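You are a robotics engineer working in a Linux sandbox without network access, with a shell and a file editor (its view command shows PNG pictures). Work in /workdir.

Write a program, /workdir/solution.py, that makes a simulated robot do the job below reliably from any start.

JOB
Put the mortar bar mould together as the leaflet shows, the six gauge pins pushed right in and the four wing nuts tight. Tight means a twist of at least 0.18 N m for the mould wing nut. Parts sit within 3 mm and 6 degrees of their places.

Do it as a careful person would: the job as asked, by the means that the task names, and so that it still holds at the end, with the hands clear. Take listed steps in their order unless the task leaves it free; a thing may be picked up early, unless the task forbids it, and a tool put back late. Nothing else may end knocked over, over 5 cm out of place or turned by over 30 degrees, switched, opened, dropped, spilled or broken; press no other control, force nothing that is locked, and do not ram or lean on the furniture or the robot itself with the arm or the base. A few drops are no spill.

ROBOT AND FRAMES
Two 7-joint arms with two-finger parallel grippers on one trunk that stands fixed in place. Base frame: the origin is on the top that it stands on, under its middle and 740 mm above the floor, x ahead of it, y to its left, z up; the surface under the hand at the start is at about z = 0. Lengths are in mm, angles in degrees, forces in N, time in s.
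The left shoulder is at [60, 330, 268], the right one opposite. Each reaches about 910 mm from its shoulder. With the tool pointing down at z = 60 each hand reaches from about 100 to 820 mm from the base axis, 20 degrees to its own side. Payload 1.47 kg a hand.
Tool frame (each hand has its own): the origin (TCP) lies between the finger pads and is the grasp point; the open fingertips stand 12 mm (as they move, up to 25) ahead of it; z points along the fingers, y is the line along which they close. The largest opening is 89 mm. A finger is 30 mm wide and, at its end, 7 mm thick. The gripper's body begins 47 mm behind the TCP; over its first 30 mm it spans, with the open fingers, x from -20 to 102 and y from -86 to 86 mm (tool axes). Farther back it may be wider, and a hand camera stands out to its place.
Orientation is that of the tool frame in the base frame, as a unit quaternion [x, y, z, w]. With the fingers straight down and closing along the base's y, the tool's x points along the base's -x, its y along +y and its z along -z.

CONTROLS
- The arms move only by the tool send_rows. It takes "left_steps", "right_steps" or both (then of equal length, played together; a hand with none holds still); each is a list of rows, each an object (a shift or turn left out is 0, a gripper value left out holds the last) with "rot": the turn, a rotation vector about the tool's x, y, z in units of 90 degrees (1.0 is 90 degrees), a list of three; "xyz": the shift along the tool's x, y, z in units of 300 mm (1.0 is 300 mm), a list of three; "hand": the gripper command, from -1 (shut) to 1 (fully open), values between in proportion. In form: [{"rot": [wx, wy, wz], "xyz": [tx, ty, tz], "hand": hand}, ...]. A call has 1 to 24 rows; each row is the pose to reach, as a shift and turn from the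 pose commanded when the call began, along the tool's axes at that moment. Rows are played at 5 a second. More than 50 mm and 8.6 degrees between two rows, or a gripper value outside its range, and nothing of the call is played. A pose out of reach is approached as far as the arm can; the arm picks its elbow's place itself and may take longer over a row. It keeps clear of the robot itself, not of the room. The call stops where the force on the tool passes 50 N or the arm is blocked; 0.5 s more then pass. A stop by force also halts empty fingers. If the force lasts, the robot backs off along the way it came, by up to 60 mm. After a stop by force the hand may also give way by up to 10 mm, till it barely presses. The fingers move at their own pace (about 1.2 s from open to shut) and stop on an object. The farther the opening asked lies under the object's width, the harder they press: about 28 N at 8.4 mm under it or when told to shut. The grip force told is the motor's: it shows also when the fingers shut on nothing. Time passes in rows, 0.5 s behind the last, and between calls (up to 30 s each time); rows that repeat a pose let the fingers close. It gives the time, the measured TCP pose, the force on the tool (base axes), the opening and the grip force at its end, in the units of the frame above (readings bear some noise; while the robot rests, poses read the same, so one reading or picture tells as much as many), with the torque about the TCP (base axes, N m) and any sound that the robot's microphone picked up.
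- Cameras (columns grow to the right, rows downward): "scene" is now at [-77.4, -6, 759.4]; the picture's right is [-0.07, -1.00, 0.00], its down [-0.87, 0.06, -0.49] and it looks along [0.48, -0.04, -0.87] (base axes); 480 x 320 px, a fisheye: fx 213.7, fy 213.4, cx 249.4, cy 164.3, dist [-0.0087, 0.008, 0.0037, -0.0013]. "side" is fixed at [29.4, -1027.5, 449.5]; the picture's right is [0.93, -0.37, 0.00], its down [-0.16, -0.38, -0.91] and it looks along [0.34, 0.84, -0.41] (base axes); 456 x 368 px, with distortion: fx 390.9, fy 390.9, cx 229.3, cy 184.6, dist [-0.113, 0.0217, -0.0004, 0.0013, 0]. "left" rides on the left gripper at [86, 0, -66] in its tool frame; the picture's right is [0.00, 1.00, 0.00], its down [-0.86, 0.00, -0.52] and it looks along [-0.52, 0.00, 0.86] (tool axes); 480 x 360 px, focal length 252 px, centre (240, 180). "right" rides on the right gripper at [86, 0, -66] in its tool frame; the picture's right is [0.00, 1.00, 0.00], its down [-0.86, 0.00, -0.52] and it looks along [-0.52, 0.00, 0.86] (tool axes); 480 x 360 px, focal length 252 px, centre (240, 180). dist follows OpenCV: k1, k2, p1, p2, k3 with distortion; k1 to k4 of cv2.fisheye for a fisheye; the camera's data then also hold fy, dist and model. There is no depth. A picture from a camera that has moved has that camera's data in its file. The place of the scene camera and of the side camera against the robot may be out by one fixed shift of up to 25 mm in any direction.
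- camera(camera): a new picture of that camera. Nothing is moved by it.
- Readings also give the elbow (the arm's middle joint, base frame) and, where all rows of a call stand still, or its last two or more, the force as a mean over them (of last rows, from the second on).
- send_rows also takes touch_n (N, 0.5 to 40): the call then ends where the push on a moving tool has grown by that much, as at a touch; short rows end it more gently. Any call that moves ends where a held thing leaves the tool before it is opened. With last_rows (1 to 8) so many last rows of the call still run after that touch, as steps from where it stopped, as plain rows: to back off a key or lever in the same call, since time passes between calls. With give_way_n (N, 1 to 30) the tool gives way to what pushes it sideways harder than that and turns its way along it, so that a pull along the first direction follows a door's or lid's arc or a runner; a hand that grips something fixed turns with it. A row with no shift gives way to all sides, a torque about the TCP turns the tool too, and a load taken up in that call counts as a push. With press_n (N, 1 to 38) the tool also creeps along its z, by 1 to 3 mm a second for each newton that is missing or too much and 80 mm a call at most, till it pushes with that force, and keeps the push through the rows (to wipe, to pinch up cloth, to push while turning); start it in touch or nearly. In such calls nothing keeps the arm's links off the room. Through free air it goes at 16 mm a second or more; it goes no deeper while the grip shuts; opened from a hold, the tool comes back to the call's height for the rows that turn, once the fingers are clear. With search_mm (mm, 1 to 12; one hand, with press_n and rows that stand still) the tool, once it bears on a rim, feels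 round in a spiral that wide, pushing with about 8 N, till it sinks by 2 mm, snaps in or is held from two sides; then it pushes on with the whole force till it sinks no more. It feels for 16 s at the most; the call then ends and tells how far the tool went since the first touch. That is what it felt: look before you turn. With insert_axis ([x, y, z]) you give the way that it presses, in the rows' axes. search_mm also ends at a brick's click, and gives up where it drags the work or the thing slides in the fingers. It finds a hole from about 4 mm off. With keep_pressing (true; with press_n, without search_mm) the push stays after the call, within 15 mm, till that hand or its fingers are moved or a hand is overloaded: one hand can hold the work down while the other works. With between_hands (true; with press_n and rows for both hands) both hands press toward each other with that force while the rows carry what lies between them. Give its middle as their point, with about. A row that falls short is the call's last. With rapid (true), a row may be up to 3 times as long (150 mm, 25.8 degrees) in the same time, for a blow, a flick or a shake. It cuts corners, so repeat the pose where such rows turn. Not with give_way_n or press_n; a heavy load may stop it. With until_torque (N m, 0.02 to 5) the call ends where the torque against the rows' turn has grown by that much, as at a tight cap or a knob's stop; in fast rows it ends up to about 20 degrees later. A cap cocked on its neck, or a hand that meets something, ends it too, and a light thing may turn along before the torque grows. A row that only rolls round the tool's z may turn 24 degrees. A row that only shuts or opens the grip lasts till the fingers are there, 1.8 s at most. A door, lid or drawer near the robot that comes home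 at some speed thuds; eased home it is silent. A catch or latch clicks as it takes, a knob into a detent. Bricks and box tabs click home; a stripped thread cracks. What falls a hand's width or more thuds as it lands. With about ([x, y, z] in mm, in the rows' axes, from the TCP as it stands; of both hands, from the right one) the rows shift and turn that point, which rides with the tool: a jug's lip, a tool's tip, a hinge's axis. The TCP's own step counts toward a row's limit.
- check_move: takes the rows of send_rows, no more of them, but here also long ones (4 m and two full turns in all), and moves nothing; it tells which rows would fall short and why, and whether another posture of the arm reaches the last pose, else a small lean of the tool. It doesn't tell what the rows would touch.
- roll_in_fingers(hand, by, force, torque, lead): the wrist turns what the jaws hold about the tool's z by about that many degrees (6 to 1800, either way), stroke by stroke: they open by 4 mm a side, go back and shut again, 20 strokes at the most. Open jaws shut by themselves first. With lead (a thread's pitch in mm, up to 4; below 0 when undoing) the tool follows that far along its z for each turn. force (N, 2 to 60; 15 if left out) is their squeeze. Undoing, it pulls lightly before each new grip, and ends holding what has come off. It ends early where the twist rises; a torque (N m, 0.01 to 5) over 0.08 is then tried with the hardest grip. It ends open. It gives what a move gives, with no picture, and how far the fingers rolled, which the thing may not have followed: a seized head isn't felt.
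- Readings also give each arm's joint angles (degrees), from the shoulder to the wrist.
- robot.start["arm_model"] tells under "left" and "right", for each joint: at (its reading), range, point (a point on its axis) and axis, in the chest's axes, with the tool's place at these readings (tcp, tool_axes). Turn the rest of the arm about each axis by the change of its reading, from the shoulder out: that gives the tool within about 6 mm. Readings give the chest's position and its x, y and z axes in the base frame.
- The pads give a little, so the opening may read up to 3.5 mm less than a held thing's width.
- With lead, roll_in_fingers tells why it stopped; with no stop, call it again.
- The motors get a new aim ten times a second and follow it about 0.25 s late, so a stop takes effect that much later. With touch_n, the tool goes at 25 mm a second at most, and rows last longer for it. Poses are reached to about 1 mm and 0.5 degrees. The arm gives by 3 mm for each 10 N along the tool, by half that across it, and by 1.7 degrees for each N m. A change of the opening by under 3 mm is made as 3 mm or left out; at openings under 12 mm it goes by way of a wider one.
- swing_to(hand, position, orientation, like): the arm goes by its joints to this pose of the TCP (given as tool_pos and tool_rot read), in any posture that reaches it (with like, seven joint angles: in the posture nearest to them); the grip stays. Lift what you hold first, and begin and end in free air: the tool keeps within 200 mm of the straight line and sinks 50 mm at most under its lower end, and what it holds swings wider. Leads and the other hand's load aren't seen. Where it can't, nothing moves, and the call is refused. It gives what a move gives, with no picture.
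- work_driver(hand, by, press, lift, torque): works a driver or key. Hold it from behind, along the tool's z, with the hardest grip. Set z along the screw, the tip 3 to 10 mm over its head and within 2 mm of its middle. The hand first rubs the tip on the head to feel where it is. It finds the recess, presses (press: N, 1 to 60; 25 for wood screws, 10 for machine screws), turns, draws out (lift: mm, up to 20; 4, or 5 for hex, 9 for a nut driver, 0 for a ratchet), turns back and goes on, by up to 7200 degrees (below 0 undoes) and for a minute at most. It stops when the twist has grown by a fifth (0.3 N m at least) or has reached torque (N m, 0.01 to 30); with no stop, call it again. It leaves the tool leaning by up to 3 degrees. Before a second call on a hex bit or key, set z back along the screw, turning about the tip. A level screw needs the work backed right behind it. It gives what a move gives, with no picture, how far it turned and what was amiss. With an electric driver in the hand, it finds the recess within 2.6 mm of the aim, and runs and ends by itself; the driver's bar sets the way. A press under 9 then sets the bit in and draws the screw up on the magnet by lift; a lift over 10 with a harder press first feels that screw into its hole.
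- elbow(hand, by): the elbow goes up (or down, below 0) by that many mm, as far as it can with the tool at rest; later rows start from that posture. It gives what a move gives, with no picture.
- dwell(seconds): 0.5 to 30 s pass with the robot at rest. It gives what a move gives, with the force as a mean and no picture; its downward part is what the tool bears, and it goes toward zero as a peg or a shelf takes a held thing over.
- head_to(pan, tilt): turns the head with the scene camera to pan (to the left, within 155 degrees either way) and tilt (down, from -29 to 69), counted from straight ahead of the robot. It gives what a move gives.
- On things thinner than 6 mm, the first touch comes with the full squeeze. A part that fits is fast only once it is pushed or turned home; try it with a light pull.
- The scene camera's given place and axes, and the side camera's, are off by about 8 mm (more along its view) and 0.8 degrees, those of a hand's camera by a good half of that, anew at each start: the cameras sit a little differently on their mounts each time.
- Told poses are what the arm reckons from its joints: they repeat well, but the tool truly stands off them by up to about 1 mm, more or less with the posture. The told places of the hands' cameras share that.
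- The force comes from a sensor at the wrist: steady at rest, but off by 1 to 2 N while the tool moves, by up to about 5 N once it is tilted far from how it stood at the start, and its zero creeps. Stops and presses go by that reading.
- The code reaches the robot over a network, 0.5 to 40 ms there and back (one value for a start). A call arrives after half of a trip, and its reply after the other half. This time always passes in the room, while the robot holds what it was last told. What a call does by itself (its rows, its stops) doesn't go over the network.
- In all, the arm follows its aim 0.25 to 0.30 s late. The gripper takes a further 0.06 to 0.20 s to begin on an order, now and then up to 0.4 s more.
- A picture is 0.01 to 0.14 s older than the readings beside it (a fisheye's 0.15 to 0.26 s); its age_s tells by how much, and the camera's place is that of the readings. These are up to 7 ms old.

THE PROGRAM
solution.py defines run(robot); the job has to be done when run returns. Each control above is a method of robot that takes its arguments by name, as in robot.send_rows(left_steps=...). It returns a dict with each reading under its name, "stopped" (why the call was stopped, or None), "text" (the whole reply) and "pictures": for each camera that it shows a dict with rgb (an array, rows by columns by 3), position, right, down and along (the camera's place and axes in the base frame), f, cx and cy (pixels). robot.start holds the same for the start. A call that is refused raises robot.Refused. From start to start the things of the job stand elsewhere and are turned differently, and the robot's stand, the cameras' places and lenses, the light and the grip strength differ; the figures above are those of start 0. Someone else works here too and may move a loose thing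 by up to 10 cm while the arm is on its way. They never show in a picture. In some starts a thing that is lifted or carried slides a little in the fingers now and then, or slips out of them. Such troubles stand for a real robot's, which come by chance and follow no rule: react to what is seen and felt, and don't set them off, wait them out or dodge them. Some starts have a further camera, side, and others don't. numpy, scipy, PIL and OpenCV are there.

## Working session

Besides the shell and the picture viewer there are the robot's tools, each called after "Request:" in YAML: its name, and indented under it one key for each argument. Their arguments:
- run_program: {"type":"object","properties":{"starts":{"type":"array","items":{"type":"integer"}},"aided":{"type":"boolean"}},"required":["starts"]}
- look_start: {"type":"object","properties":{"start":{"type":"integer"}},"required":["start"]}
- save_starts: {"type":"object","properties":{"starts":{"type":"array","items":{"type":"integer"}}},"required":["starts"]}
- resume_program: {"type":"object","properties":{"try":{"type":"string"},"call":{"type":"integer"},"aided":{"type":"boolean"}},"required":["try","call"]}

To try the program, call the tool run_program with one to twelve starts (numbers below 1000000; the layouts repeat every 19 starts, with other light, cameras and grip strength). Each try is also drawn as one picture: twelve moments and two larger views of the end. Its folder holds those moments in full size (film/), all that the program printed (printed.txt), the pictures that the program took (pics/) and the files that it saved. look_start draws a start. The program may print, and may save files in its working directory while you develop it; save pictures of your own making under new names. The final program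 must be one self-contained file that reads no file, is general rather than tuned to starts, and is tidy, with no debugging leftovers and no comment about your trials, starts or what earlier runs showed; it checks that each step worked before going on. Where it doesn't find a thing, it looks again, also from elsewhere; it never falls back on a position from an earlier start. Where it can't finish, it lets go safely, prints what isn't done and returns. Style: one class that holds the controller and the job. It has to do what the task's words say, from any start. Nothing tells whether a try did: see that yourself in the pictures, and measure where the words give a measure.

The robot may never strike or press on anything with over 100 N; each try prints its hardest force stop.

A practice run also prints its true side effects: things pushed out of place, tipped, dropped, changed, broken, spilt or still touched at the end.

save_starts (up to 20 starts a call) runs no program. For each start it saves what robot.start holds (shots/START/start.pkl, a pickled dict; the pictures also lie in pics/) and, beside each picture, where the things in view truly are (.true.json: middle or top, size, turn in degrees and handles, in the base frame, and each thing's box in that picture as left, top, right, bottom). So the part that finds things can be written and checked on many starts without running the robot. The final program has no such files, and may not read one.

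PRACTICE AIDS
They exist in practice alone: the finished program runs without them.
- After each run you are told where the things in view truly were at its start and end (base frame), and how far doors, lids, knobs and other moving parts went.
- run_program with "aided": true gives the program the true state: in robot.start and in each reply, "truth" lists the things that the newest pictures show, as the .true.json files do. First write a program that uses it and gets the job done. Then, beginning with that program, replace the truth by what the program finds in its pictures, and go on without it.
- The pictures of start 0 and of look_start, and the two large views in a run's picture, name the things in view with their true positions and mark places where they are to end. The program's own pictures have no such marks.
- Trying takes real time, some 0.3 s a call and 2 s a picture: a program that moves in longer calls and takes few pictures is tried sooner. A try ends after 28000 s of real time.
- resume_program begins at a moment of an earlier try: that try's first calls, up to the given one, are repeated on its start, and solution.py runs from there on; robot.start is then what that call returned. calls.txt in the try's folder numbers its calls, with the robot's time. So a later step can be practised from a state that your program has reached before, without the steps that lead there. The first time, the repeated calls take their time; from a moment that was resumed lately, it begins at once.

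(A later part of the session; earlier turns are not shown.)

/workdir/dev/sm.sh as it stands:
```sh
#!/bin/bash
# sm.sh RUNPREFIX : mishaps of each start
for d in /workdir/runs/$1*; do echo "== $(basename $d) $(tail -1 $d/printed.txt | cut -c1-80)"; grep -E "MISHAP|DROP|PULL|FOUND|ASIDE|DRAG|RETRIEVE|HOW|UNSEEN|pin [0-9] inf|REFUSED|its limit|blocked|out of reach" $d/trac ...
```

```bash
cd /workdir/dev; sed -n 1,140p e_parts.py; grep -n "^def \|^[A-Z_]* =" f_find.py d_arm.py
```

```text
# ---------------------------------------------------------------- the parts
# base: origin under its middle, end plates run along y.  bars: origin under the middle, x along them,
# a plate's grooves face +y.  pin: origin on its axis at the head's shoulder, x to the tip.
# nut: origin under the hub, z along the thread, x along the wings.

BASE_TOP, BAR_HEIGHT, STUD_TOP = 12.0, 40.0, 65.0
MOULD_TOP = BASE_TOP + BAR_HEIGHT
STUDS = [(x, y) for x in (-86.0, 86.0) for y in (-91.0, 91.0)]
GROOVES = (-75.0, -25.0, 25.0, 75.0)
PIN_HOLES = (-50.0, 0.0, 50.0)
HALF = {'plate': (100.0, 6.0), 'wall': (82.5, 5.0)}
COUNT = {'plate': 2, 'wall': 4, 'pin': 6, 'nut': 4}
PIN_LYING = shift(z=7)
NUT_LYING = shift(y=10.5, z=6) @ turn(x=90)
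NUT_UPTURNED = shift(z=21) @ turn(x=180)
NUT_ROLLS = [turn(z=roll) for roll in (0, -7, 7, -14, 14)]
NUT_TIPPED = [shift(y=-6) @ turn(x=tilt) @ shift(y=6) for tilt in (22, 27)]
NUT_NOD = shift(0, -6, 11) @ turn(x=23) @ shift(0, 6, -11)
PLACES = {
    'plate': [flat(-86, 0, -90, BASE_TOP), flat(86, 0, 90, BASE_TOP)],
    'wall': [flat(0, y, 0, BASE_TOP) for y in GROOVES],
    'pin': [flat(x, y, 180 * (x > 0), BASE_TOP + 20) for x in (-92, 92) for y in PIN_HOLES],
    'nut': [flat(x, y, 0, MOULD_TOP) for x, y in STUDS],
}


def block(x0, x1, y0, y1, z0, z1):
    return prism_solid(rect(x0, x1, y0, y1), z0, z1)


def base_shape():
    slab = rect(-101.7, 101.7, -107.7, 107.7)
    rods = [((x, y, BASE_TOP + 3), (x, y, STUD_TOP - 2), 2.9) for x, y in STUDS]
    body = shape(prism_lines(slab, 0.4, BASE_TOP - 0.4), [prism_solid(slab, 0.4, BASE_TOP - 0.4)], rods, step=4.0)
    body.solids += [prism_solid(ngon(2.9, 6) + stud, BASE_TOP, STUD_TOP) for stud in STUDS]
    return body


def plate_shape(step=2.5, least=1):
    cuts = [x + side * 5.4 for x in GROOVES for side in (-1, 1)]
    outline = [(-99.9, -5.95), (99.9, -5.95), (99.9, 5.95)]
    for x in GROOVES[::-1]:
        outline += [(x + 5.4, 5.95), (x + 5.4, 3), (x - 5.4, 3), (x - 5.4, 5.95)]
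    lines = prism_lines(np.array(outline + [(-99.9, 5.95)]), 0.1, 39.9)
    ends = [-99.9] + cuts + [99.9]
    solids = [block(-99.9, 99.9, -5.95, 3, 0.1, 39.9)]
    solids += [block(a, b, -5.95, 5.95, 0.1, 39.9) for a, b in zip(ends[::2], ends[1::2])]
    for x in (-91, 91):
        lines += loop(lift(ngon(3.5, 14) + (x, 0), 39.9))
    for x, y in itertools.product(PIN_HOLES, (-5.95, 5.95)):
        lines += loop(lift(ngon(3.1, 14), 0, shift(x, y, 20) @ turn(x=90)))
    return shape(lines, solids, step=step, least=least)


def wall_shape(step=2.0, least=1):
    outline = rect(-82.4, 82.4, -4.9, 4.9)
    return shape(prism_lines(outline, 0.1, 39.9), [prism_solid(outline, 0.1, 39.9)], step=step, least=least)


def pin_shape():
    along = turn(y=90)
    head = ngon(8.0, 6, 30)
    body = shape(prism_lines(0.98 * head, -15.8, -0.4, along) + loop(lift(ngon(1.8, 8), 23.8, along)),
                 [prism_solid(0.98 * head, -15.8, -0.4, along), prism_solid(ngon(2.9, 8), 0, 22, along)],
                 [((1, 0, 0), (21, 0, 0), 2.95)], step=1.2)
    body.brass = [np.vstack([lift(head, z, along) for z in (-16, 0)])]
    return body


def nut_shape():
    wing = np.array([(5.3, 2), (8, 2), (17.4, 11), (18, 17), (16.4, 20.2), (13, 21), (10.4, 19), (5.3, 11)])
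    hub = ngon(6.0, 18)
    sides = [turn(x=90), turn(z=180) @ turn(x=90)]
    lines = loop(lift(hub, 0)) + loop(lift(hub, 11)) + loop(lift(ngon(3.0, 12), 11))
    for side, z in itertools.product(sides, (-1.5, 1.5)):
        lines += loop(lift(wing, z, side))[:-1]
    body = shape(lines, [prism_solid(hub, 0, 11)] + [prism_solid(wing, -1.5, 1.5, side) for side in sides],
                 [((0, 0, 0.5), (0, 0, 10.5), 6.0)], step=1.2)
    body.brass = [np.vstack([lift(hub, z) for z in (0, 11)])]
    body.brass += [np.vstack([lift(wing, z, side) for z in (-1.5, 1.5)]) for side in sides]
    return body


SHAPES = {'base': base_shape(), 'plate': plate_shape(), 'wall': wall_shape(), 'pin': pin_shape(), 'nut': nut_shape()}
WALL_TOP = shape([((-78, y, 39.9), (78, y, 39.9)) for y in (-4.9, 4.9)], SHAPES['wall'].solids, step=5.0)
CLOSE_SHAPES = dict(SHAPES, plate=plate_shape(4.0, 8), wall=wall_shape(4.0, 14))
BOXES = {'plate': (-100, 100, -6, 6, 0, 40), 'wall': (-82.5, 82.5, -5, 5, 0, 40),
         'pin': (-16, 24, -8, 8, -7, 7), 'nut': (-18, 18, -6, 6, 0, 21)}
PIN_BOXES = [(-16, 0, -8, 8, -7, 7), (0, 24, -3, 3, -3, 3)]


def middle(kind, pose):
    return carry(pose, np.reshape(BOXES[kind], (3, 2)).mean(axis=1))


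def wall_place(plates, i):
    """Where a wall stands on the base, going by the grooves of the end plates."""
    a, b = (carry(plate, (sign * GROOVES[i], 3, 0)) for plate, sign in zip(plates, (-1, 1)))
    return flat(*(a + b)[:2] / 2, np.degrees(np.arctan2(b[1] - a[1], b[0] - a[0])), BASE_TOP)


def is_lying(kind, pose):
    return kind == 'nut' and abs(pose[2, 2]) < 0.5


def box_solid(box, pose):
    return block(*box) @ inv(pose)


def joined(bodies):
    """One shape made of (shape, frame) pairs."""
    return Bag(points=np.vstack([carry(t, b.points) for b, t in bodies]), step=4.0,
               tangents=np.vstack([b.tangents @ t[:3, :3].T for b, t in bodies]),
               solids=[planes for b, t in bodies for planes in placed_solids(b, t)],
               rods=[(carry(t, p), carry(t, q), r) for b, t in bodies for p, q, r in b.rods])


# The workplace, in the frame of the leaflet's foot: the leaflet leans in front of the bench's back wall.
LEAFLET_FACE = turn(y=-60)
LEAFLET_SIDE = np.array([(-3.0, 0), (200, 0), (200, 268), (150, 268)])
LEAFLET_SHEET = shape(loop(lift(rect(0, 300, -210, 210), 0, LEAFLET_FACE)), step=4.0)
BENCH = rect(-600, 190, -630, 630)
BENCH_TOP = np.array([[0.0, 0, 1, 0]])
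WALLS = [np.array([[-1.0, 0, 0, 222], [0, 0, 1, -475]]), np.array([[-1.0, 0, 0, 250]]), np.array([[0.0, 1, 0, 780]])]


# ---------------------------------------------------------------- the gripper, and the robot's fixed parts

CAMERA_MOUNT = shift(86.1, 0, -65.5) @ turn(y=-31.12) @ turn(z=90)
SHOULDERS = [(60.0, 330.0), (60.0, -330.0)]
PEDESTALS = [planes for xy in SHOULDERS
             for planes in (prism_solid(ngon(82, 12) + xy, 0, 215), prism_solid(ngon(94, 12) + xy, 0, 90))]
POLE = [prism_solid(ngon(54, 8), 0, 82), block(-95, 82, -26, 26, 78, 116),
        prism_solid(ngon(27, 8), 0, 760, shift(-5, 0, 100) @ turn(y=-15)), block(-200, -45, -70, 70, 690, 850)]
BEHIND = np.array([[1.0, 0, 0, 45]])
STAND = [np.vstack([lift(ngon(radius, 12) + xy, z) for z in (0, top)])
         for xy in SHOULDERS for radius, top in ((72, 14), (56, 215))]
STAND += [np.vstack([lift(rect(-42, 60, y - 28, y + 28), z) for z in (0, 52)]) for y in (330, -330)]
STAND += [np.vstack([lift(ngon(56, 12), z) for z in (0, 82)]),
          np.vstack([lift(rect(-95, 84, -28, 28), z) for z in (76, 118)]),
f_find.py:3:def make_view(picture, correction=np.eye(4), offset=np.eye(4), set_back=np.eye(4)):
f_find.py:14:def cover(view, corners, mask=None, value=0.0):
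f_find.py:25:def cover_spheres(view, spheres):
f_find.py:33:def plane_grid(x_range, y_range, step, z=0.0):
f_find.py:38:def read(view, channel, points):
f_find.py:45:def edge_evidence(view, pixels, along, blur=1.0):
f_find.py:60:def edge_scores(view, points, tangents, locals_, blur):
f_find.py:69:def spot_base(view, around=None):
f_find.py:91:def leaflet_match(views, poses):
f_find.py:108:def settle_leaflet(views, pose):
f_find.py:117:def spot_leaflet(views, base):
f_find.py:129:def guess_camera(views):
f_find.py:145:def fit_level(view, body, pose, pivot, blockers, spread, reaches, lean=np.eye(4)):
f_find.py:158:def fit_flat(view, kind, pose, blockers, spread, reaches, leans=(*NUT_ROLLS, NUT_NOD)):
f_find.py:167:def bar_merit(view, kind, pose, blockers, least_ends=2):
f_find.py:184:def groove_side(view, pose):
f_find.py:196:def find_bars(view, blockers, around=None):
f_find.py:233:def rate_bars(view, kind, poses):
f_find.py:250:def silhouette(view, pieces, pose, corner, size, zoom):
f_find.py:258:def brass_map(view):
f_find.py:267:def shows_brass(view, kind, pose):
f_find.py:274:def brass_match(view, kind, pose, brass, corner):
f_find.py:291:BRASS_RESTS = [('pin', shift(x=8) @ PIN_LYING, 360, np.eye(4)), ('nut', np.eye(4), 180, np.eye(4))]
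f_find.py:295:def match_brass(view, blob, rests, blockers):
f_find.py:317:def find_blobs(view, around=None):
f_find.py:345:def heap(kind, blob):
f_find.py:350:def find_brass(view, blockers, around=None, fallen=None):
d_arm.py:3:def arm_from(model, chest):
d_arm.py:25:def link_frames(arm, joints):
d_arm.py:38:def tool_frames(arm, joints):
d_arm.py:42:def link_spheres(arm, joints):
d_arm.py:48:def solve(arm, goals, joints, rounds):
d_arm.py:65:def postures(arm, goals):
d_arm.py:89:def strain(arm, joints):
d_arm.py:98:def grown(solids, margin):
d_arm.py:102:def clearance(middles, radii, solids):
d_arm.py:110:def sphere_gap(middles, radii, others, other_radii):
d_arm.py:116:def carry_all(frames, points):
```

```bash
cd /workdir/dev; sed -n 1,67p f_find.py; sed -n 145,249p f_find.py; sed -n 98,125p d_arm.py; sed -n 141,200p e_parts.py; cat t39.py rdrop.py dbg.py
```

```text
# ---------------------------------------------------------------- finding things in pictures

def make_view(picture, correction=np.eye(4), offset=np.eye(4), set_back=np.eye(4)):
    axes = np.column_stack([picture['right'], picture['down'], picture['along']])
    told = offset @ frame(picture['position'], Rotation.from_matrix(axes).as_matrix()) @ set_back
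    image = cv2.GaussianBlur(picture['rgb'].astype(np.float32), (0, 0), 0.6)
    logs = np.log(image + 8)
    return Bag(image=image, told=told, camera=told @ correction, tool=told @ inv(CAMERA_MOUNT),
               f=np.array([picture['f'], picture.get('fy', picture['f'])]), dist=picture.get('dist'),
               centre=np.array([picture['cx'], picture['cy']]) - 0.5, free=np.ones(image.shape[:2], np.float32),
               warm=logs[..., 0] - logs[..., 2], green=logs[..., 1] - logs[..., 0], light=logs.mean(axis=2))


def cover(view, corners, mask=None, value=0.0):
    """Paint over the outline of a convex body, given by its corners."""
    local = carry(inv(view.camera), corners)
    front, behind = local[local[:, 2] >= 10], local[local[:, 2] < 10]
    cuts = [a + (b - a) * (a[2] - 10) / (a[2] - b[2]) for a in front for b in behind]
    if len(front):
        pixels = project(view, np.vstack([front] + cuts), np.eye(4))
        hull = cv2.convexHull(np.clip(pixels * 8, -3e5, 3e5).astype(np.int32))
        cv2.fillConvexPoly(view.free if mask is None else mask, hull, value, shift=3)


def cover_spheres(view, spheres):
    cube = box_corners((-1, 1, -1, 1, -1, 1))
    ball = np.vstack([cube * 0.62, np.eye(3) * 1.07, np.eye(3) * -1.07])
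    for sphere in spheres:
        if carry(inv(view.camera), sphere[:3])[2] > 0.3 * sphere[3]:
            cover(view, sphere[:3] + ball * sphere[3])


def plane_grid(x_range, y_range, step, z=0.0):
    x, y = np.meshgrid(np.arange(*x_range, step), np.arange(*y_range, step), indexing='ij')
    return np.dstack([x, y, np.full(x.shape, z)]).astype(float)


def read(view, channel, points):
    """A channel's values at places in the room, and whether the picture shows these places."""
    pixels = project(view, points)
    shown = sample(view.free, pixels, cv2.BORDER_CONSTANT) > 0.99
    return sample(channel, pixels), shown & (carry(inv(view.camera), points)[..., 2] > 10)


def edge_evidence(view, pixels, along, blur=1.0):
    """0 to 1: whether the picture has an edge of that direction at these pixels."""
    cache = vars(view).setdefault('tensors', {})
    if blur not in cache:
        gx, gy = (cv2.Scharr(view.image, cv2.CV_32F, i, 1 - i) / 32 for i in (1, 0))
        tensor = np.dstack([(gx * gx).mean(axis=2), (gx * gy).mean(axis=2), (gy * gy).mean(axis=2)])
        cache[blur] = cv2.GaussianBlur(tensor, (0, 0), blur)
    j = sample(cache[blur], pixels)
    u, v = along[..., 0], along[..., 1]
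    across = np.sqrt(np.maximum(j[..., 0] * v * v - 2 * j[..., 1] * u * v + j[..., 2] * u * u, 0))
    lengthwise = np.sqrt(np.maximum(j[..., 0] * u * u + 2 * j[..., 1] * u * v + j[..., 2] * v * v, 0))
    strength = np.maximum(across - 1.3 * lengthwise - 0.5, 0)
    return strength / (strength + 3)


def edge_scores(view, points, tangents, locals_, blur):
    """The edge evidence of the same samples under many frames, as seen from the camera."""
    turned = np.swapaxes(locals_[:, :3, :3], 1, 2)
    placed = points @ turned + locals_[:, None, :3, 3]
    pixels = project(view, placed, np.eye(4))
    along = unit(project(view, placed + tangents @ turned, np.eye(4)) - pixels)
    return edge_evidence(view, pixels, along, blur), pixels

def fit_level(view, body, pose, pivot, blockers, spread, reaches, lean=np.eye(4)):
    """Fit a thing that rests on something level: shift, turn, a little height, and maybe a roll about its own z."""
    blockers = [planes @ view.camera for planes in blockers]

    def place(x):
        return shift(*pivot) @ flat(*x[:4]) @ shift(*-pivot) @ pose

    result = fit(lambda x: [(view, body, inv(view.camera) @ place(x) @ lean @ turn(z=sum(x[4:])), blockers, False)],
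                 spread, reaches)
    result.pose, result.lean = place(result.x), lean @ turn(z=sum(result.x[4:]))
    return result


def fit_flat(view, kind, pose, blockers, spread, reaches, leans=(*NUT_ROLLS, NUT_NOD)):
    """The pose found is a level one; a lying nut may lean from it till one wing or both touch the bench."""
    leans, spread = (leans, spread + (3,)) if is_lying(kind, pose) else ([np.eye(4)], spread)
    fits = [fit_level(view, SHAPES[kind], pose, middle(kind, pose), blockers, spread, reaches, lean) for lean in leans]
    result = max(fits, key=lambda found: found.score)
    result.kind = kind
    return result


def bar_merit(view, kind, pose, blockers, least_ends=2):
    """0 to 1: how well a bar's ends, its other edges and its colour show where they should."""
    local = inv(view.camera) @ pose
    edges = seen_edges(view, SHAPES[kind], local, [planes @ view.camera for planes in blockers])
    found, contrast = find_edges(view, edges, 2)
    good = (np.abs(found) < 0.9) * np.clip((contrast - 1.5) / 4, 0, 1)
    length = HALF[kind][0]
    x, z = edges.points[:, 0], edges.points[:, 2]
    ends = [good[at_end].mean() for at_end in (x > length - 0.5, x < 0.5 - length) if at_end.sum() >= 3]
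    line = carry(pose, [(v, -1.5 * (kind == 'plate'), BAR_HEIGHT) for v in np.linspace(-0.8, 0.8, 17) * length])
    warm, shown = read(view, view.warm, line)
    if shown.mean() < 0.5 or len(ends) < least_ends or (z > 39).sum() < 40:
        return 0.0
    grey = np.mean(np.clip((view.bench_warm - warm[shown]) / 0.15, 0, 1))
    return float(grey * (good.mean() + min(ends, default=good.mean())) / 2)


def groove_side(view, pose):
    """Above 0 if a plate's grooves are on its +y side, below 0 if on the other."""
    contrast = []
    for side in (1, -1):
        grooves = [(x + d, side * 4.7, BAR_HEIGHT) for x in GROOVES for d in (-2.5, 2.5)]
        lands = [(x + 4.2 * d, side * 4.7, BAR_HEIGHT) for x in GROOVES for d in (-2.5, 2.5)]
        (a, shown), (b, also) = (read(view, view.image, carry(pose, p)) for p in (grooves, lands))
        both = shown & also
        contrast.append(np.linalg.norm((a - b)[both].mean(axis=0)) if both.any() else 0.0)
    return (contrast[0] - contrast[1]) / (sum(contrast) + 6)


def find_bars(view, blockers, around=None):
    """Upright walls and end plates: every long straight edge is tried as a bar's top edge."""
    grey = np.clip(np.exp(view.light) - 8 + 60 * (view.warm - view.bench_warm), 0, 255)
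    detector = cv2.createLineSegmentDetector(cv2.LSD_REFINE_STD, 0.8, 0.6, 1.2)
    channels = (grey, view.image[..., 2], np.clip(150 + 300 * (view.warm - view.bench_warm), 0, 255))
    segments = [detector.detect(c.astype(np.uint8))[0] for c in channels]
    segments = np.vstack([np.zeros((0, 1, 4))] + [s for s in segments if s is not None]).reshape(-1, 2, 2)
    segments = segments[sample(view.open, segments.mean(axis=1)) > 0.5]
    guesses = []
    for a, b in on_plane(view, segments, BAR_HEIGHT):
        span = np.linalg.norm(b - a)
        if not 30 < span < 230 or (around is not None and np.linalg.norm((a + b)[:2] / 2 - around[:2]) > 230):
            continue
        line = flat(*(a + b)[:2] / 2, np.degrees(np.arctan2(b[1] - a[1], b[0] - a[0])))
        for (kind, (length, half)), side in itertools.product(HALF.items(), (1, -1)):
            slack = max(length - span / 2, 0) + 6
            poses = np.array([line @ shift(x, side * half) for x in np.arange(-slack, slack, 3.0)])
            guesses.append((kind,) + rate_bars(view, kind, poses))
    tried, bars = [], []
    for kind, merit, pose in sorted(guesses, key=lambda g: -g[1])[:60]:
        if merit < 0.2 or any(k == kind and gap(p, pose) < 5 for k, p in tried) or len(tried) > 20:
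            continue
        tried.append((kind, pose))
        bar = fit_flat(view, kind, pose, blockers, spread=(4, 4, 3, 0.3), reaches=(3, 2, 1.5))
        if kind == 'plate':
            pose = bar.pose @ turn(z=180 * (groove_side(view, bar.pose) < 0))
            bar = fit_flat(view, kind, pose, blockers, spread=(2, 2, 1, 0.3), reaches=(2, 1.5))
        bar.merit, bar.whole, bar.odd = bar_merit(view, kind, bar.pose, blockers), 1.0, False
        bars.append(bar)
    kept = []
    for bar in sorted(bars, key=lambda b: -b.merit):
        overlaps = any(np.all(np.abs(carry(inv(k.pose), bar.pose[:3, 3])[:2]) < (120, 30)) for k in kept)
        if bar.merit > 0.4 and not overlaps:
            kept.append(bar)
    return kept


def rate_bars(view, kind, poses):
    """The best of some guesses at a bar, by the edges and the greyness of its top and by its foot."""
    length, half = HALF[kind]
    xs = np.linspace(-0.95, 0.95, 12) * length
    near = np.sign(carry(inv(poses[0]), view.camera[:3, 3])[1]) * half
    sides = [(x, y, z) for y, z in ((half, BAR_HEIGHT), (-half, BAR_HEIGHT), (near, 0)) for x in xs]
    ends = [(s * length, y * half, BAR_HEIGHT) for s in (1, -1) for y in (-0.4, 0, 0.4)]
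    tangents = np.array([(1, 0, 0)] * len(sides) + [(0, 1, 0)] * len(ends), float)
    evidence, _ = edge_scores(view, np.array(sides + ends), tangents, inv(view.camera) @ poses, 1.0)
    top = np.array([(x, -0.2 * half, BAR_HEIGHT) for x in xs]) @ np.swapaxes(poses[:, :3, :3], 1, 2)
    pixels = project(view, top + poses[:, None, :3, 3])
    grey = np.clip((view.bench_warm - sample(view.warm, pixels)) / 0.15, 0, 1)
    grey *= sample(view.open, pixels, cv2.BORDER_CONSTANT)
    merit = grey.mean(axis=1) * (0.65 * evidence[:, :len(sides)].mean(1) + 0.35 * evidence[:, len(sides):].mean(1))
    return float(merit.max()), poses[merit.argmax()]


def grown(solids, margin):
    return [planes - (0, 0, 0, margin) for planes in solids]


def clearance(middles, radii, solids):
    """For each row of spheres, the least distance to any of the convex solids."""
    starts = np.cumsum([0] + [len(planes) for planes in solids[:-1]])
    planes = np.vstack(solids).astype(np.float32)
    heights = middles.astype(np.float32) @ planes[:, :3].T + planes[:, 3]
    return (np.maximum.reduceat(heights, starts, axis=-1).min(axis=-1) - radii).min(axis=-1)


def sphere_gap(middles, radii, others, other_radii):
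    squares = (middles ** 2).sum(axis=-1)[..., None] + (others ** 2).sum(axis=-1)[..., None, :]
    apart = np.sqrt(np.maximum(squares - 2 * middles @ np.swapaxes(others, -1, -2), 0))
    return (apart - radii[:, None] - other_radii).min(axis=(-1, -2))


def carry_all(frames, points):
    return np.asarray(points, float) @ np.swapaxes(frames[..., :3, :3], -1, -2) + frames[..., None, :3, 3]
          np.vstack([lift(ngon(30, 12), z, shift(-5, 0, 100) @ turn(y=-15)) for z in (0, 560)])]


def fingertip(width):
    """How far the fingertips stand ahead of the TCP at an opening."""
    return 24.8 - 55 + np.sqrt(55 ** 2 - ((width - 18) / 2) ** 2)


def finger_shape(width):
    """The stretches of the fingers' outline that the hand camera sees clearly."""
    tip, lines = fingertip(width), []
    for s in (1, -1):
        inner, outer = s * width / 2, s * (width / 2 + 6.9)
        lines += [((-11, inner, tip - 0.6), (11, inner, tip - 0.6)),
                  ((-15.1, inner, tip - 36), (-15.1, inner, tip - 6)),
                  ((15.1, outer, tip - 19), (15.1, outer, tip - 4)),
                  ((15.1, inner + s * 3.2, tip - 1.5), (15.1, inner + s * 6.2, tip - 1.5))]
    return shape(lines, step=1.0)


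def finger_boxes(width):
    """Boxes (x0, x1, y0, y1, z0, z1) round the pads, their ribs and their hinges."""
    tip, y = fingertip(width), width / 2
    boxes = [(-15.2, 15.2, y, y + 7, tip - 41, tip), (-11, 11, y + 5, y + 14, tip - 48, tip - 19),
             (-17, 19, y + 1, y + 22, tip - 70, tip - 41), (-17, 19, y + 8, y + 45, tip - 90, tip - 56)]
    return boxes + [(x0, x1, -y1, -y0, z0, z1) for x0, x1, y0, y1, z0, z1 in boxes]


def box_corners(box):
    return np.array(list(itertools.product(box[0:2], box[2:4], box[4:6])), float)


def hand_spheres(width):
    """Rows of (x, y, z, radius) in the tool's frame that fill the gripper and the wrist."""
    tip, y = fingertip(width), width / 2
    half = [(x, y + 3.5, tip - z, 3.5) for x in (-12.2, -4, 4, 12.2) for z in (3, 12, 22, 33)]
    half += [(x, y + v, tip - 1.2, 1.2) for x in (-14, 14) for v in (1.2, 5.8)]
    half += [(0, y + 7, tip - 26, 7), (-6, y + 10, tip - 50, 12), (6, y + 10, tip - 50, 12),
             (0, y + 26, tip - 68, 17), (0, 30, -70, 23), (0, 16, -110, 37)]
    spheres = half + [(x, -v, z, r) for x, v, z, r in half]
    spheres += [(0, 0, -68, 23), (86, 0, -68, 19), (60, 0, -90, 12), (-40, 0, -84, 20), (-40, 0, -106, 20)]
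    return np.array(spheres + [(0, 0, z, 42) for z in (-155, -200, -245)], float)


def load_spheres(kind, grip):
    """The same for a part that is held at grip (its frame in the tool's frame)."""
    if kind in HALF:
        length, radius = HALF[kind]
        rows = [(x, 0, z, radius) for x in np.linspace(radius - length, length - radius, 9) for z in (radius, 34)]
    elif kind == 'pin':
        rows = [(-8, 0, 0, 7), (8, 0, 0, 3), (21, 0, 0, 3)]
    else:
        rows = [(0, 0, 6, 6), (-14, 0, 16, 4), (14, 0, 16, 4)]
    rows = np.array(rows, float)
    return np.column_stack([carry(grip, rows[:, :3]), rows[:, 3]])



def overlap(a, b):
    """Whether two sightings are of the same spot, so that only one of them can be right."""
from dbg import *
def cases(runs=('046',)):
    out=[]
    for f in sorted(sum((glob.glob(f'/workdir/runs/{r}*/trace.txt') for r in runs),[])):
        mode=None
        for l in open(f):
            if '# DROP' in l: mode=l.split()[3]
            if '# VIEWS' in l:
                w=l.split(); out.append(Bag(run=f[14:-10],kind=w[2],n=int(w[3]),spot=np.array(list(map(float,w[4:7]))),mode=mode))
    return out
if __name__=='__main__':
    ims=[]
    for k,c in enumerate(cases()):
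        j,v,d=restore(f'/workdir/runs/{c.run}/v{c.n:03d}.pkl')
        L=[t for t in d['truth'] if t['name']==NAMES[c.kind] and all(np.linalg.norm(np.array(t['centre'])-middle(c.kind,j.seat(c.kind,i)))>4 for i in j.fitted[c.kind])]
        t=min(L,key=lambda t:np.linalg.norm(np.array(t['centre'])-c.spot)) if L else None
        print(k,c.run,c.kind,c.mode,t and carry(inv(j.base),t['centre']).round(),t and (round(wrap(t['yaw']-heading(j.base),180)),t['tilt']))
        im=v.rgb.copy(); cv2.putText(im,str(k),(5,25),0,1,(255,0,0),2); ims.append(im)
    print(t)
    sheet(ims[:15],'/workdir/pics/s.png',5,.8); sheet(ims[15:],'/workdir/pics/s2.png',5,.8)
def run(robot):
    spy=Spy(robot); j=Dev(spy); spy.job=j
    R=np.random.default_rng(int(abs(robot.start['left_tool_pos'][0]*1000+robot.start['right_tool_pos'][1]*77)))
    j.survey(); j.roomy=set(COUNT)
    def drop(kind):
        pick=j.plan(kind)
        if pick is None or pick.slide is not None: return
        j.pick_up(pick); load=j.load; mode=R.choice(['lift','near','above','line','over'],p=[.15,.2,.25,.2,.2])
        if mode!='lift':
            seats,costs,joints=j.puts(j.hand,kind,[load]); k=costs[0].argmin()
            if np.isfinite(costs[0,k]):
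                i,spin=seats[k]; ap=approach(kind,j.seat(kind,i)@turn(z=spin),load.grip); j.travel(joints[0,k],ap[0])
                if mode=='line': j.move(shift(*R.normal(0,2,2),2)@ap[1])
                if mode=='over': j.move(shift(*R.normal(0,35,2),10)@ap[0]@turn(z=R.normal(0,20)))
                if mode=='near': j.move(shift(*R.normal(0,70,2),25)@ap[0]@turn(z=R.normal(0,25)))
        j.loads[j.hand]=None
        way=np.append(R.normal(0,9,2),0)*(mode in('lift','near','over')); tilt=R.normal(0,2,3)*(mode in('lift','near','over'))
        j.play([shift(*way*k)@j.aim@turn(*tilt*k) for k in(1,2,3,4)],40)
        spot=j.tool()[:3,3]*(1,1,0)+(0,0,20); j.say('DROP',kind,mode,spot.round()); j.recover(); views=[]
        for _ in range(3):
            eyes=[v.camera[:3,3] for v in views]
            views.append(j.look_at(spot,(280,340),(22,36,50),lambda pose:sum(4*max(0,1-np.linalg.norm((pose@CAMERA_MOUNT)[:3,3]-e)/220) for e in eyes)))
        j.say('VIEWS',kind,spy.n-2,*spot.round())
    plan=[('plate',1),('plate',1),('wall',1),('wall',1)] if R.uniform()<.4 else [('plate',0),('plate',0),('wall',0),('wall',1),('wall',1),('wall',1)]
    for kind,d in plan:
        try:
            if d: drop(kind)
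            else: j.persist(j.fit_next,kind,tries=4)
        except Exception as e:
            j.note(e)
            try: j.withdraw()
            except Exception: pass
import pickle,sys,glob,os,time,json
sys.path.insert(0,'/workdir/dev')
from sheet import sheet
SRC=''.join(open(f).read() for f in sorted(glob.glob('/workdir/dev/[a-i]_*.py'))+['/workdir/dev/z_dev.py']); open('/tmp/all.py','w').write(SRC)
exec(compile(SRC,'/tmp/all.py','exec'))
np.set_printoptions(precision=2,suppress=True,linewidth=200)
S=lambda s:pickle.load(open(f'/workdir/shots/{s}/start.pkl','rb'))
def draw(items,scale=2,colour=(255,0,0),ims=None):
    ims={} if ims is None else ims
    for view,body,local,bl,own in items:
        if id(view) not in ims: ims[id(view)]=cv2.resize(view.rgb,None,fx=scale,fy=scale,interpolation=cv2.INTER_CUBIC)
        im=ims[id(view)]; e=seen_edges(view,body,local,bl,own)
        for p in (e.pixels+.5)*scale-.5: cv2.circle(im,(int(round(p[0])),int(round(p[1]))),0 if scale<3 else 1,colour,-1)
    return list(ims.values())
def restore(path):
    d=pickle.load(open(path,'rb')); j=Dev.__new__(Dev); vars(j).update(d['state']); j.dice=np.random.default_rng(0); [vars(j).setdefault(*kv) for kv in dict(vain=[],home=j.base,roomy=set(),pulls=0,margin=0.,spills=[j.base[:3,3]] if j.base is not None else [],barren=[],hunts=0,set_backs={h:np.eye(4) for h in HANDS},tints={h:(.3,5.) for h in HANDS}).items()]; [vars(p).setdefault("odd",bool(getattr(p,"floor",0))) for p in j.loose]
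    j.robot=Bag(truth=d['truth'],camera=lambda camera:{'pictures':{camera:d['picture']}},calls=0,T=0,f=open('/dev/null','w'))
    v=None
    if d['camera']!='scene': v=j.look(); v.rgb=d['picture']['rgb']
    return j,v,d
def shots(run,word=''):
    out=[]
    for p in sorted(glob.glob(f'/workdir/runs/{run}/v*.pkl')):
        if word in ' '.join(pickle.load(open(p,'rb'))['where']): out.append(p)
    return out
def layout(s):
    "all true things of a layout"
    T={}
    for f in glob.glob(f'/workdir/shots/{s%19}/pics/*.true.json'):
        for t in json.load(open(f))['things']: T[tuple(t['centre'])]=t
    return list(T.values())
```

```bash
cd /workdir/dev; cat z_dev.py res.sh v.py; N=30 ./sm.sh 049 | grep -v "nowhere" | cut -c1-140
```

```text
import pickle, time, os, copy, traceback
np.set_printoptions(precision=2,suppress=True,linewidth=200)
NAMES={'plate':'end plate','wall':'mould wall','pin':'gauge pin','nut':'mould wing nut'}
class Spy:
    "logs pictures, states and truth for offline work"
    def __init__(s,robot):
        s.r=robot; s.Refused=robot.Refused; s.start=robot.start; s.truth=robot.start.get('truth'); s.job=None; s.n=0; s.T=time.time(); s.calls=0; s.f=open('trace.txt','w')
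    def __getattr__(s,name):
        def call(**k):
            s.calls+=1
            try: o=getattr(s.r,name)(**k)
            except s.r.Refused as e:
                print(s.calls,name,'REFUSED',e,np.round(k.get('like',[])),np.round(k.get('position',[])),file=s.f,flush=True); raise
            j=s.job
            if name=='camera':
                s.truth=o.get('truth'); s.n+=1
                where=[f.name for f in traceback.extract_stack() if f.name not in('call','look','<module>')][-3:]
                pickle.dump(dict(picture=o['pictures'][k['camera']],camera=k['camera'],truth=s.truth,state=j.snapshot(),where=where,call=s.calls),open(f'v{s.n:03d}.pkl','wb'))
                print(s.calls,'camera',k['camera'],f'v{s.n:03d}',where,file=s.f,flush=True)
            elif name!='check_move':
                h=j.hand; extra=[l for l in o['text'].split('\n') if (':' not in l[:26] or l.startswith(('sound','heard'))) and 'joints allow' not in l and not l.startswith('stopped')]
                print(s.calls,name,h,len(k.get(h+'_steps',[])),{a:b for a,b in k.items() if a in('touch_n','press_n','search_mm','until_torque','give_way_n')},'t',o['t'],o[h+'_tool_pos'],'F',o[h+'_ft_force'],'T',o[h+'_wrist_torque'],'w',o[h+'_width'],o[h+'_grip_force'],'q',np.round(o[h+'_joint angles']).astype(int).tolist(),(o['stopped'] or '')[:90],extra or '',('DEV',np.round(np.subtract(o[h+'_joint angles'],k['like'])).astype(int).tolist()) if 'like' in k and np.abs(np.subtract(o[h+'_joint angles'],k['like'])).max()>4 else '',file=s.f,flush=True)
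            return o
        return call
class Dev(Assembler):
    def snapshot(s):
        d={k:v for k,v in vars(s).items() if k not in('robot','now','dice') and not callable(v)}
        d['now']={k:v for k,v in s.now.items() if k not in('pictures','truth')}
        return d
    def say(s,*a):
        print('   #',*a,f"[{s.robot.calls} t={s.now['t']} real={time.time()-s.robot.T:.0f}]",file=s.robot.f,flush=True)
    def truth(s,kind,spot):
        L=[t for t in s.robot.truth or [] if t['name']==NAMES.get(kind,'mould base')]
        if L:
            t=min(L,key=lambda t:np.linalg.norm(np.array(t['centre'])-spot)); return np.array(t['centre']),t['yaw'],t['tilt']
    def err(s,kind,pose):
        t=s.truth(kind,middle(kind,pose) if kind in BOXES else pose[:3,3])
        if t is None: return 'unseen'
        m=middle(kind,pose) if kind in BOXES else pose[:3,3]
        return f"err{np.round(m-t[0],1)} yaw{wrap(heading(pose)-t[1]-90*(kind=='plate'),180):.1f} tilt{t[2]}"
    def sight_load(s,view,fresh=False):
        g=s.load.grip
        try: r=super().sight_load(view,fresh)
        except RuntimeError as m: s.say(m); raise
        d=s.load.grip; p=np.array([s.load.pad[0],0,s.load.pad[1]]); e=d@inv(g)
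        print('   # load',s.load.kind,f'{r.score:.2f}',r.count,'ASTRAY '+str(r.x.round(1)) if s.load.astray else '','same' if d is g else np.append(carry(e,p)-p,rotvec(e)).round(1),s.err(s.load.kind,view.tool@d),file=s.robot.f,flush=True); return r
    def fit_mould(s,view,pose,*a):
        r=super().fit_mould(view,pose,*a); print('   # mould',f'{r.score:.2f}',r.count,r.x.round(2),s.err('base',r.base),file=s.robot.f,flush=True); return r
    def note(s,m):
        print('   # MISHAP',repr(m)[:150],[f.name for f in traceback.extract_tb(m.__traceback__)][3:],file=s.robot.f,flush=True)
        if not isinstance(m,RuntimeError): traceback.print_exc(file=s.robot.f)
    def advance(s):
        st=s.next_step(); r=super().advance(); print('   # STEP',st[0].__name__,st[1:],r,s.now['t'],file=s.robot.f,flush=True); return r
    def pick_up(s,p):
        print('   # PICK',p.hand,stance(p.part),p.part.spot.round(),p.hold.pitch,p.hold.opening,p.hold.final,round(p.cost,1),file=s.robot.f,flush=True); return super().pick_up(p)
    def set_aside(s):
        s.say('ASIDE',s.load.stance,s.load.astray,s.load.tries); return super().set_aside()
    def drag(s,p):
        s.say('DRAG',p.part.kind); return super().drag(p)
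    def feel_wings(s):
        r=super().feel_wings(); s.say('wings',round(r,1)); return r
    def plan_pull(s):
        r=super().plan_pull()
        if r: s.say('PULL',r.hand,r.stud,r.way.round(),(r.end[:2,3]-s.base[:2,3]).round(),round(heading(inv(s.base)@r.end)),r.cramped)
        return r
    def find_mould(s):
        s.fit_mould=lambda *a:Assembler.fit_mould(s,*a)
        try: super().find_mould()
        finally: del s.fit_mould
        s.say('FOUND',s.base[:2,3].round(1),round(heading(s.base),1),s.err('base',s.base))
    def retrieve(s,p):
        s.say('RETRIEVE',p.kind,stance(p),p.spot.round(),p.misses); return super().retrieve(p)
    def plan_retrieval(s,p):
        r=super().plan_retrieval(p); s.say('HOW',p.spot.round(),round(p.area),r.hand,r.hold.pitch,r.hold.opening,inv(r.hold.grip)[:3,3].round(),round(heading(inv(r.hold.grip))),'pinch' if r.way is None else ('rake' if r.hold.raking else 'push',r.way[:2].round().tolist()),round(r.cost,1)); return r
    def level_bar(s,seat):
        r=super().level_bar(seat); print('   # height',round(r,1),file=s.robot.f); return r
    def sight_nut(s,v,i):
        r=super().sight_nut(v,i); print('   # nut',i,*(('UNSEEN',) if r is None else (r[2,3].round(1),s.err('nut',r))),file=s.robot.f); return r
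    def sight_pin(s,v,i):
        r=super().sight_pin(v,i); print('   # pin',i,round(r,1),s.err('pin',s.seat('pin',i)),file=s.robot.f); return r
def resumed(robot,path):
    spy=Spy(robot); j=Dev.__new__(Dev); vars(j).update(pickle.load(open('/workdir/runs/'+path+'.pkl','rb'))['state']); [vars(j).setdefault(*kv) for kv in dict(vain=[],home=j.base,roomy={k for k in COUNT if j.fitted[k]},pulls=0,margin=0.,spills=[j.base[:3,3]] if j.base is not None else [],barren=[],hunts=0,set_backs={h:np.eye(4) for h in HANDS},tints={h:(.3,5.) for h in HANDS}).items()]; [vars(p).setdefault("odd",bool(getattr(p,"floor",0))) for p in j.loose]; j.robot=spy; spy.job=j; j.dice=np.random.default_rng(0); j.now=robot.start; j.skew=dict(j.offsets); j.aims={h:j.tool(h) for h in HANDS}; return j
def tell(j,w=''):
    print(w,j.reading('tool_pos'),'F',j.reading('ft_force'),'T',j.reading('wrist_torque'),'w',j.reading('width'),(j.now['stopped'] or '')[:230])
def true(j,kind):
    j.look(); p=j.tool()[:3,3]; L=[t for t in j.robot.truth if t['name']==NAMES[kind]]
    if L: t=min(L,key=lambda t:np.linalg.norm(np.array(t['centre'])-p)); print('   truth',t['centre'],t['yaw'],t['tilt'],t.get('foot_top_z'))
#!/bin/bash
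# res.sh RUN/vNNN [max steps] : program that goes on from that picture's state
cat > /tmp/rr.py <<F
def run(robot):
    j=resumed(robot,'$1'); j.survey=lambda:None; adv=j.advance; n=[0]
    def advance():
        n[0]+=1
        if n[0]>${2:-999}: raise SystemExit
        return adv()
    j.advance=advance
    ${3:-pass}
    try: j.work()
    except SystemExit: pass
    j.say('end')
F
/workdir/dev/mk.sh /tmp/rr.py
python3 -c "
import pickle;d=pickle.load(open('/workdir/runs/$1.pkl','rb'));t=d['state']['now']['t'];print('spy call',d['call'],'t',t)
print([l for l in open('/workdir/runs/$1'[:-4]+'calls.txt') if 'camera' in l and abs(float(l.split()[1])-t)<1.5])"
"python3 v.py run n n n : pictures with model overlay"
from dbg import *
run=sys.argv[1]; ims=[]; scale=int(os.environ.get('Z',1))
for n in sys.argv[2:]:
    j,v,d=restore(f'/workdir/runs/{run}/v{int(n):03d}.pkl'); C=inv(v.camera)
    if os.environ.get('RAW'): ims.append(cv2.resize(v.rgb,None,fx=scale,fy=scale,interpolation=cv2.INTER_CUBIC)); continue
    try:
        if j.load: j.sight_load(v)
    except RuntimeError as m: print(m)
    r=j.fit_mould(v,j.base); print(n,d['where'],'mould',round(r.score,2),r.count)
    if r.score>.5: j.base,j.plates=r.base,r.plates
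    I={}
    things=[(k,j.seat(k,i)) for k in('wall','pin') for i in j.fitted[k]]+[('plate',j.base@j.plates[i]) for i in j.fitted['plate']]
    bl=[p for k,t in things for p in placed_solids(SHAPES[k],C@t)]
    draw([(v,SHAPES['base'],C@j.base,bl,False)]+[(v,SHAPES[k],C@t,[],False) for k,t in things if k=='plate'],scale,(255,0,0),I)
    draw([(v,SHAPES[p.kind],C@p.pose,[],False) for p in j.loose],scale,(0,0,255),I)
    if j.load: draw([(v,SHAPES[j.load.kind],C@v.tool@j.load.grip,[],False)],scale,(255,255,0),I)
    ims+=list(I.values())
sheet(ims,'/workdir/pics/s.png',min(len(ims),3 if scale==1 else 2),1)
== 049_start69 Not done: 1 x plate not fitted, 4 x wall not fitted, 6 x pin not fitted, 4 x nut
1 PULL right 3 [-18. -55. 0.] [ -9. -24.] 15 0 [57 t=83.5]
1 FOUND [312.1 173.3] 129.6 unseen [100 t=163.6]
1 MISHAP the plate slipped out of the fingers) [play, check_load]
1 MISHAP the plate slipped out of the fingers) [travel, check_load]
== 049_start70 The mould is assembled and its nuts are tight.
1 MISHAP the wall slipped out of the fingers) [play, check_load]
1 MISHAP the wall did not go in) [deliver, lower_bar]
1 ASIDE wall True 2 [214 t=368.1]
1 MISHAP the pin slipped out of the fingers) [play, check_load]
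1 RETRIEVE pin pin [ 568. -218. 7.] 0 [508 t=881.0]
1 HOW [ 579. -224. 8.] 269 right 0 0 [ 554. -212. 38.] -117 (push, [36.0, -42.0]) 4.7 [511 t=885.2]
1 RETRIEVE pin pin [ 599. -241. 7.] 0 [524 t=915.9]
1 HOW [ 610. -248. 8.] 242 right 20 30.0 [ 608. -250. 29.] 85 pinch 3.9 [527 t=919.8]
1 ASIDE odd True 1 [536 t=947.4]
1 MISHAP the pin is not where it was) [grasp, locate]
1 nut 0 UNSEEN
1 nut 1 UNSEEN
1 nut 2 UNSEEN
1 nut 3 UNSEEN
1 ASIDE lying nut False 1 [617 t=1085.3]
1 619 swing_to REFUSED it found no way there; nothing moved [ 46. 58. 0. 62. 53. 105. -130.] [ 289. -199. 129.]
1 nut 1 UNSEEN
1 nut 2 UNSEEN
1 nut 3 UNSEEN
1 ASIDE lying nut False 1 [666 t=1165.6]
1 667 swing_to REFUSED it found no way there; nothing moved [ 76. 8. -19. 109. -76. 79. 71.] [517. 9. 369.]
1 nut 2 UNSEEN
1 nut 3 UNSEEN
1 ASIDE lying nut False 1 [715 t=1246.2]
1 nut 3 UNSEEN
== 049_start71 The mould is assembled and its nuts are tight.
1 ASIDE wall False 1 [239 t=413.2]
1 244 swing_to REFUSED it found no way there; nothing moved [ 38. -7. -11. 139. -105. -10. 20.] [429. -18. 213.]
1 247 swing_to REFUSED it found no way there; nothing moved [ 49. 6. 0. 134. -132. -39. 71.] [163. 35. 137.]
1 ASIDE pin False 1 [423 t=722.5]
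1 MISHAP the nut is not clear to see) [pick_up, grasp]
1 ASIDE lying nut False 1 [487 t=831.2]
1 ASIDE lying nut False 1 [536 t=913.7]
1 ASIDE lying nut False 1 [582 t=986.9]
1 MISHAP the nut is not where it was) [grasp, locate]
1 ASIDE lying nut False 1 [630 t=1066.3]
== 049_start72 The mould is assembled and its nuts are tight.
1 DRAG wall [219 t=389.4]
1 ASIDE lying nut False 1 [456 t=790.8]
1 ASIDE lying nut False 1 [503 t=867.6]
1 ASIDE lying nut False 1 [549 t=942.5]
== 049_start73 The mould is assembled and its nuts are tight.
1 DRAG wall [225 t=403.9]
1 MISHAP the pin is not clear to see) [pick_up, grasp]
1 MISHAP something is in the way of the pin) [pick_up, grasp]
1 MISHAP the pin is not where it was) [grasp, locate]
1 ASIDE lying nut False 1 [498 t=868.9]
1 ASIDE lying nut False 1 [539 t=942.3]
1 ASIDE lying nut False 1 [562 t=981.4]
== 049_start74 The mould is assembled and its nuts are tight.
1 MISHAP the pin is not clear to see) [pick_up, grasp]
1 ASIDE lying nut False 1 [499 t=894.1]
1 ASIDE lying nut False 1 [541 t=972.5]
1 ASIDE lying nut False 1 [565 t=1014.4]
== 049_start75 The mould is assembled and its nuts are tight.
3 MISHAP the wall did not go in) [deliver, lower_bar]
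1 ASIDE wall False 4 [408 t=821.5]
2 MISHAP the wall did not go in) [deliver, lower_bar]
2 MISHAP the pin slipped out of the fingers) [play, check_load]
1 ASIDE lying nut False 1 [767 t=1515.5]
1 nut 0 UNSEEN
1 nut 1 UNSEEN
1 nut 2 UNSEEN
1 nut 3 UNSEEN
1 MISHAP the nut slipped out of the fingers) [play, check_load]
1 ASIDE lying nut False 1 [811 t=1590.4]
1 nut 1 UNSEEN
1 nut 2 UNSEEN
1 nut 3 UNSEEN
1 ASIDE lying nut False 1 [859 t=1675.8]
1 nut 2 UNSEEN
1 nut 3 UNSEEN
1 ASIDE lying nut False 1 [901 t=1754.5]
1 ASIDE lying nut False 1 [924 t=1792.2]
1 MISHAP the nut slipped out of the fingers) [travel, check_load]
1 nut 3 UNSEEN
1 ASIDE lying nut False 1 [949 t=1835.4]
1 MISHAP the nut slipped out of the fingers) [play, check_load]
1 nut 3 UNSEEN
1 RETRIEVE nut lying nut [353. -97. 6.] 0 [960 t=1860.0]
1 nut 3 UNSEEN
1 HOW [353. -95. 8.] 429 left 0 0 [353. -95. 36.] -106 (rake, [-33.0, -44.0]) 3.9 [963 t=1863.1]
1 nut 3 UNSEEN
1 MISHAP the nut is not where it was) [grasp, locate]
1 RETRIEVE nut lying nut [352. -96. 6.] 1 [978 t=1904.2]
== 049_start76 Not done: 1 x plate not fitted, 4 x wall not fitted, 6 x pin not fitted, 4 x nut
1 MISHAP the plate slipped out of the fingers) [travel, check_load]
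== 049_start77 The mould is assembled and its nuts are tight.
1 ASIDE wall False 1 [220 t=374.6]
1 DRAG wall [260 t=451.8]
1 ASIDE pin False 1 [448 t=796.8]
1 ASIDE lying nut False 1 [529 t=938.4]
1 ASIDE lying nut False 1 [570 t=1014.9]
1 ASIDE lying nut False 1 [594 t=1056.8]
1 ASIDE lying nut False 1 [637 t=1135.0]
1 ASIDE lying nut False 1 [661 t=1180.9]
== 049_start78 The mould is assembled and its nuts are tight.
1 MISHAP the wall did not go in) [deliver, lower_bar]
1 MISHAP something is in the way of the pin) [pick_up, grasp]
1 RETRIEVE pin pin [ 165. -429. 7.] 1 [410 t=735.7]
1 HOW [ 161. -418. 8.] 241 right -35 30.0 [ 160. -422. 30.] -77 pinch 4.8 [414 t=740.5]
1 ASIDE odd True 1 [424 t=768.4]
1 MISHAP the pin is not where it was) [grasp, locate]
1 nut 0 UNSEEN
1 nut 1 UNSEEN
1 nut 2 UNSEEN
1 nut 3 UNSEEN
1 ASIDE lying nut False 1 [505 t=909.0]
1 nut 0 UNSEEN
1 nut 1 UNSEEN
1 nut 3 UNSEEN
1 ASIDE lying nut False 1 [552 t=988.8]
1 nut 0 UNSEEN
1 nut 1 UNSEEN
1 ASIDE lying nut False 1 [592 t=1054.7]
1 ASIDE lying nut False 1 [615 t=1091.1]
1 nut 0 UNSEEN
```

```bash
cd /workdir/dev; python3 t39.py
```

```text
0 046_start38 wall over [-3. -0. 32.] (-8, 0)
1 046_start38 wall near [-2. -2. 32.] (-7, 0)
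2 046_start40 plate line [55.  6. 18.] (3, 90)
3 046_start40 plate over [55.  6. 18.] (-26, 90)
4 046_start40 wall above [  42. -105.   38.] (2, 6)
5 046_start40 wall line [ -2. -74.  44.] (1, 0)
6 046_start41 wall above [-15. -49.  55.] (1, 16)
7 046_start41 wall line [ -6. -22.  53.] (1, 15)
8 046_start41 wall lift [224.  79.  21.] (-61, 0)
9 046_start44 wall over [-3. 50. 37.] (-6, 90)
10 046_start44 wall lift [424.  58.  20.] (-9, 0)
11 046_start44 wall line [ -0. -25.  55.] (0, 9)
12 046_start45 wall lift [   3. -384.   20.] (-60, 0)
13 046_start45 wall near [ 31. -35.  56.] (-12, 18)
14 046_start45 wall near [ 25. -56.  41.] (-13, 93)
15 046_start52 wall lift [ 162. -152.   20.] (13, 0)
16 046_start52 wall near [-35. -13.  42.] (-34, 100)
17 046_start52 wall line [  6. -75.  52.] (0, 15)
18 046_start55 wall line [-5. -8. 38.] (-2, 90)
19 046_start55 wall near [  48. -138.    5.] (7, 90)
20 046_start55 wall over [21. 92. 17.] (44, 90)
21 046_start56 wall above [-15.  -5.  54.] (2, 16)
22 046_start56 wall above [-8. -2. 53.] (1, 15)
23 046_start56 wall line [  6. -26.  58.] (2, 19)
{'name': 'mould wall', 'centre': [337.0, 38.0, 58.0], 'size': [165.0, 10.0, 40.0], 'yaw': 99.0, 'tilt': 19, 'foot_top_z': [12.0, 104.0]}
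```

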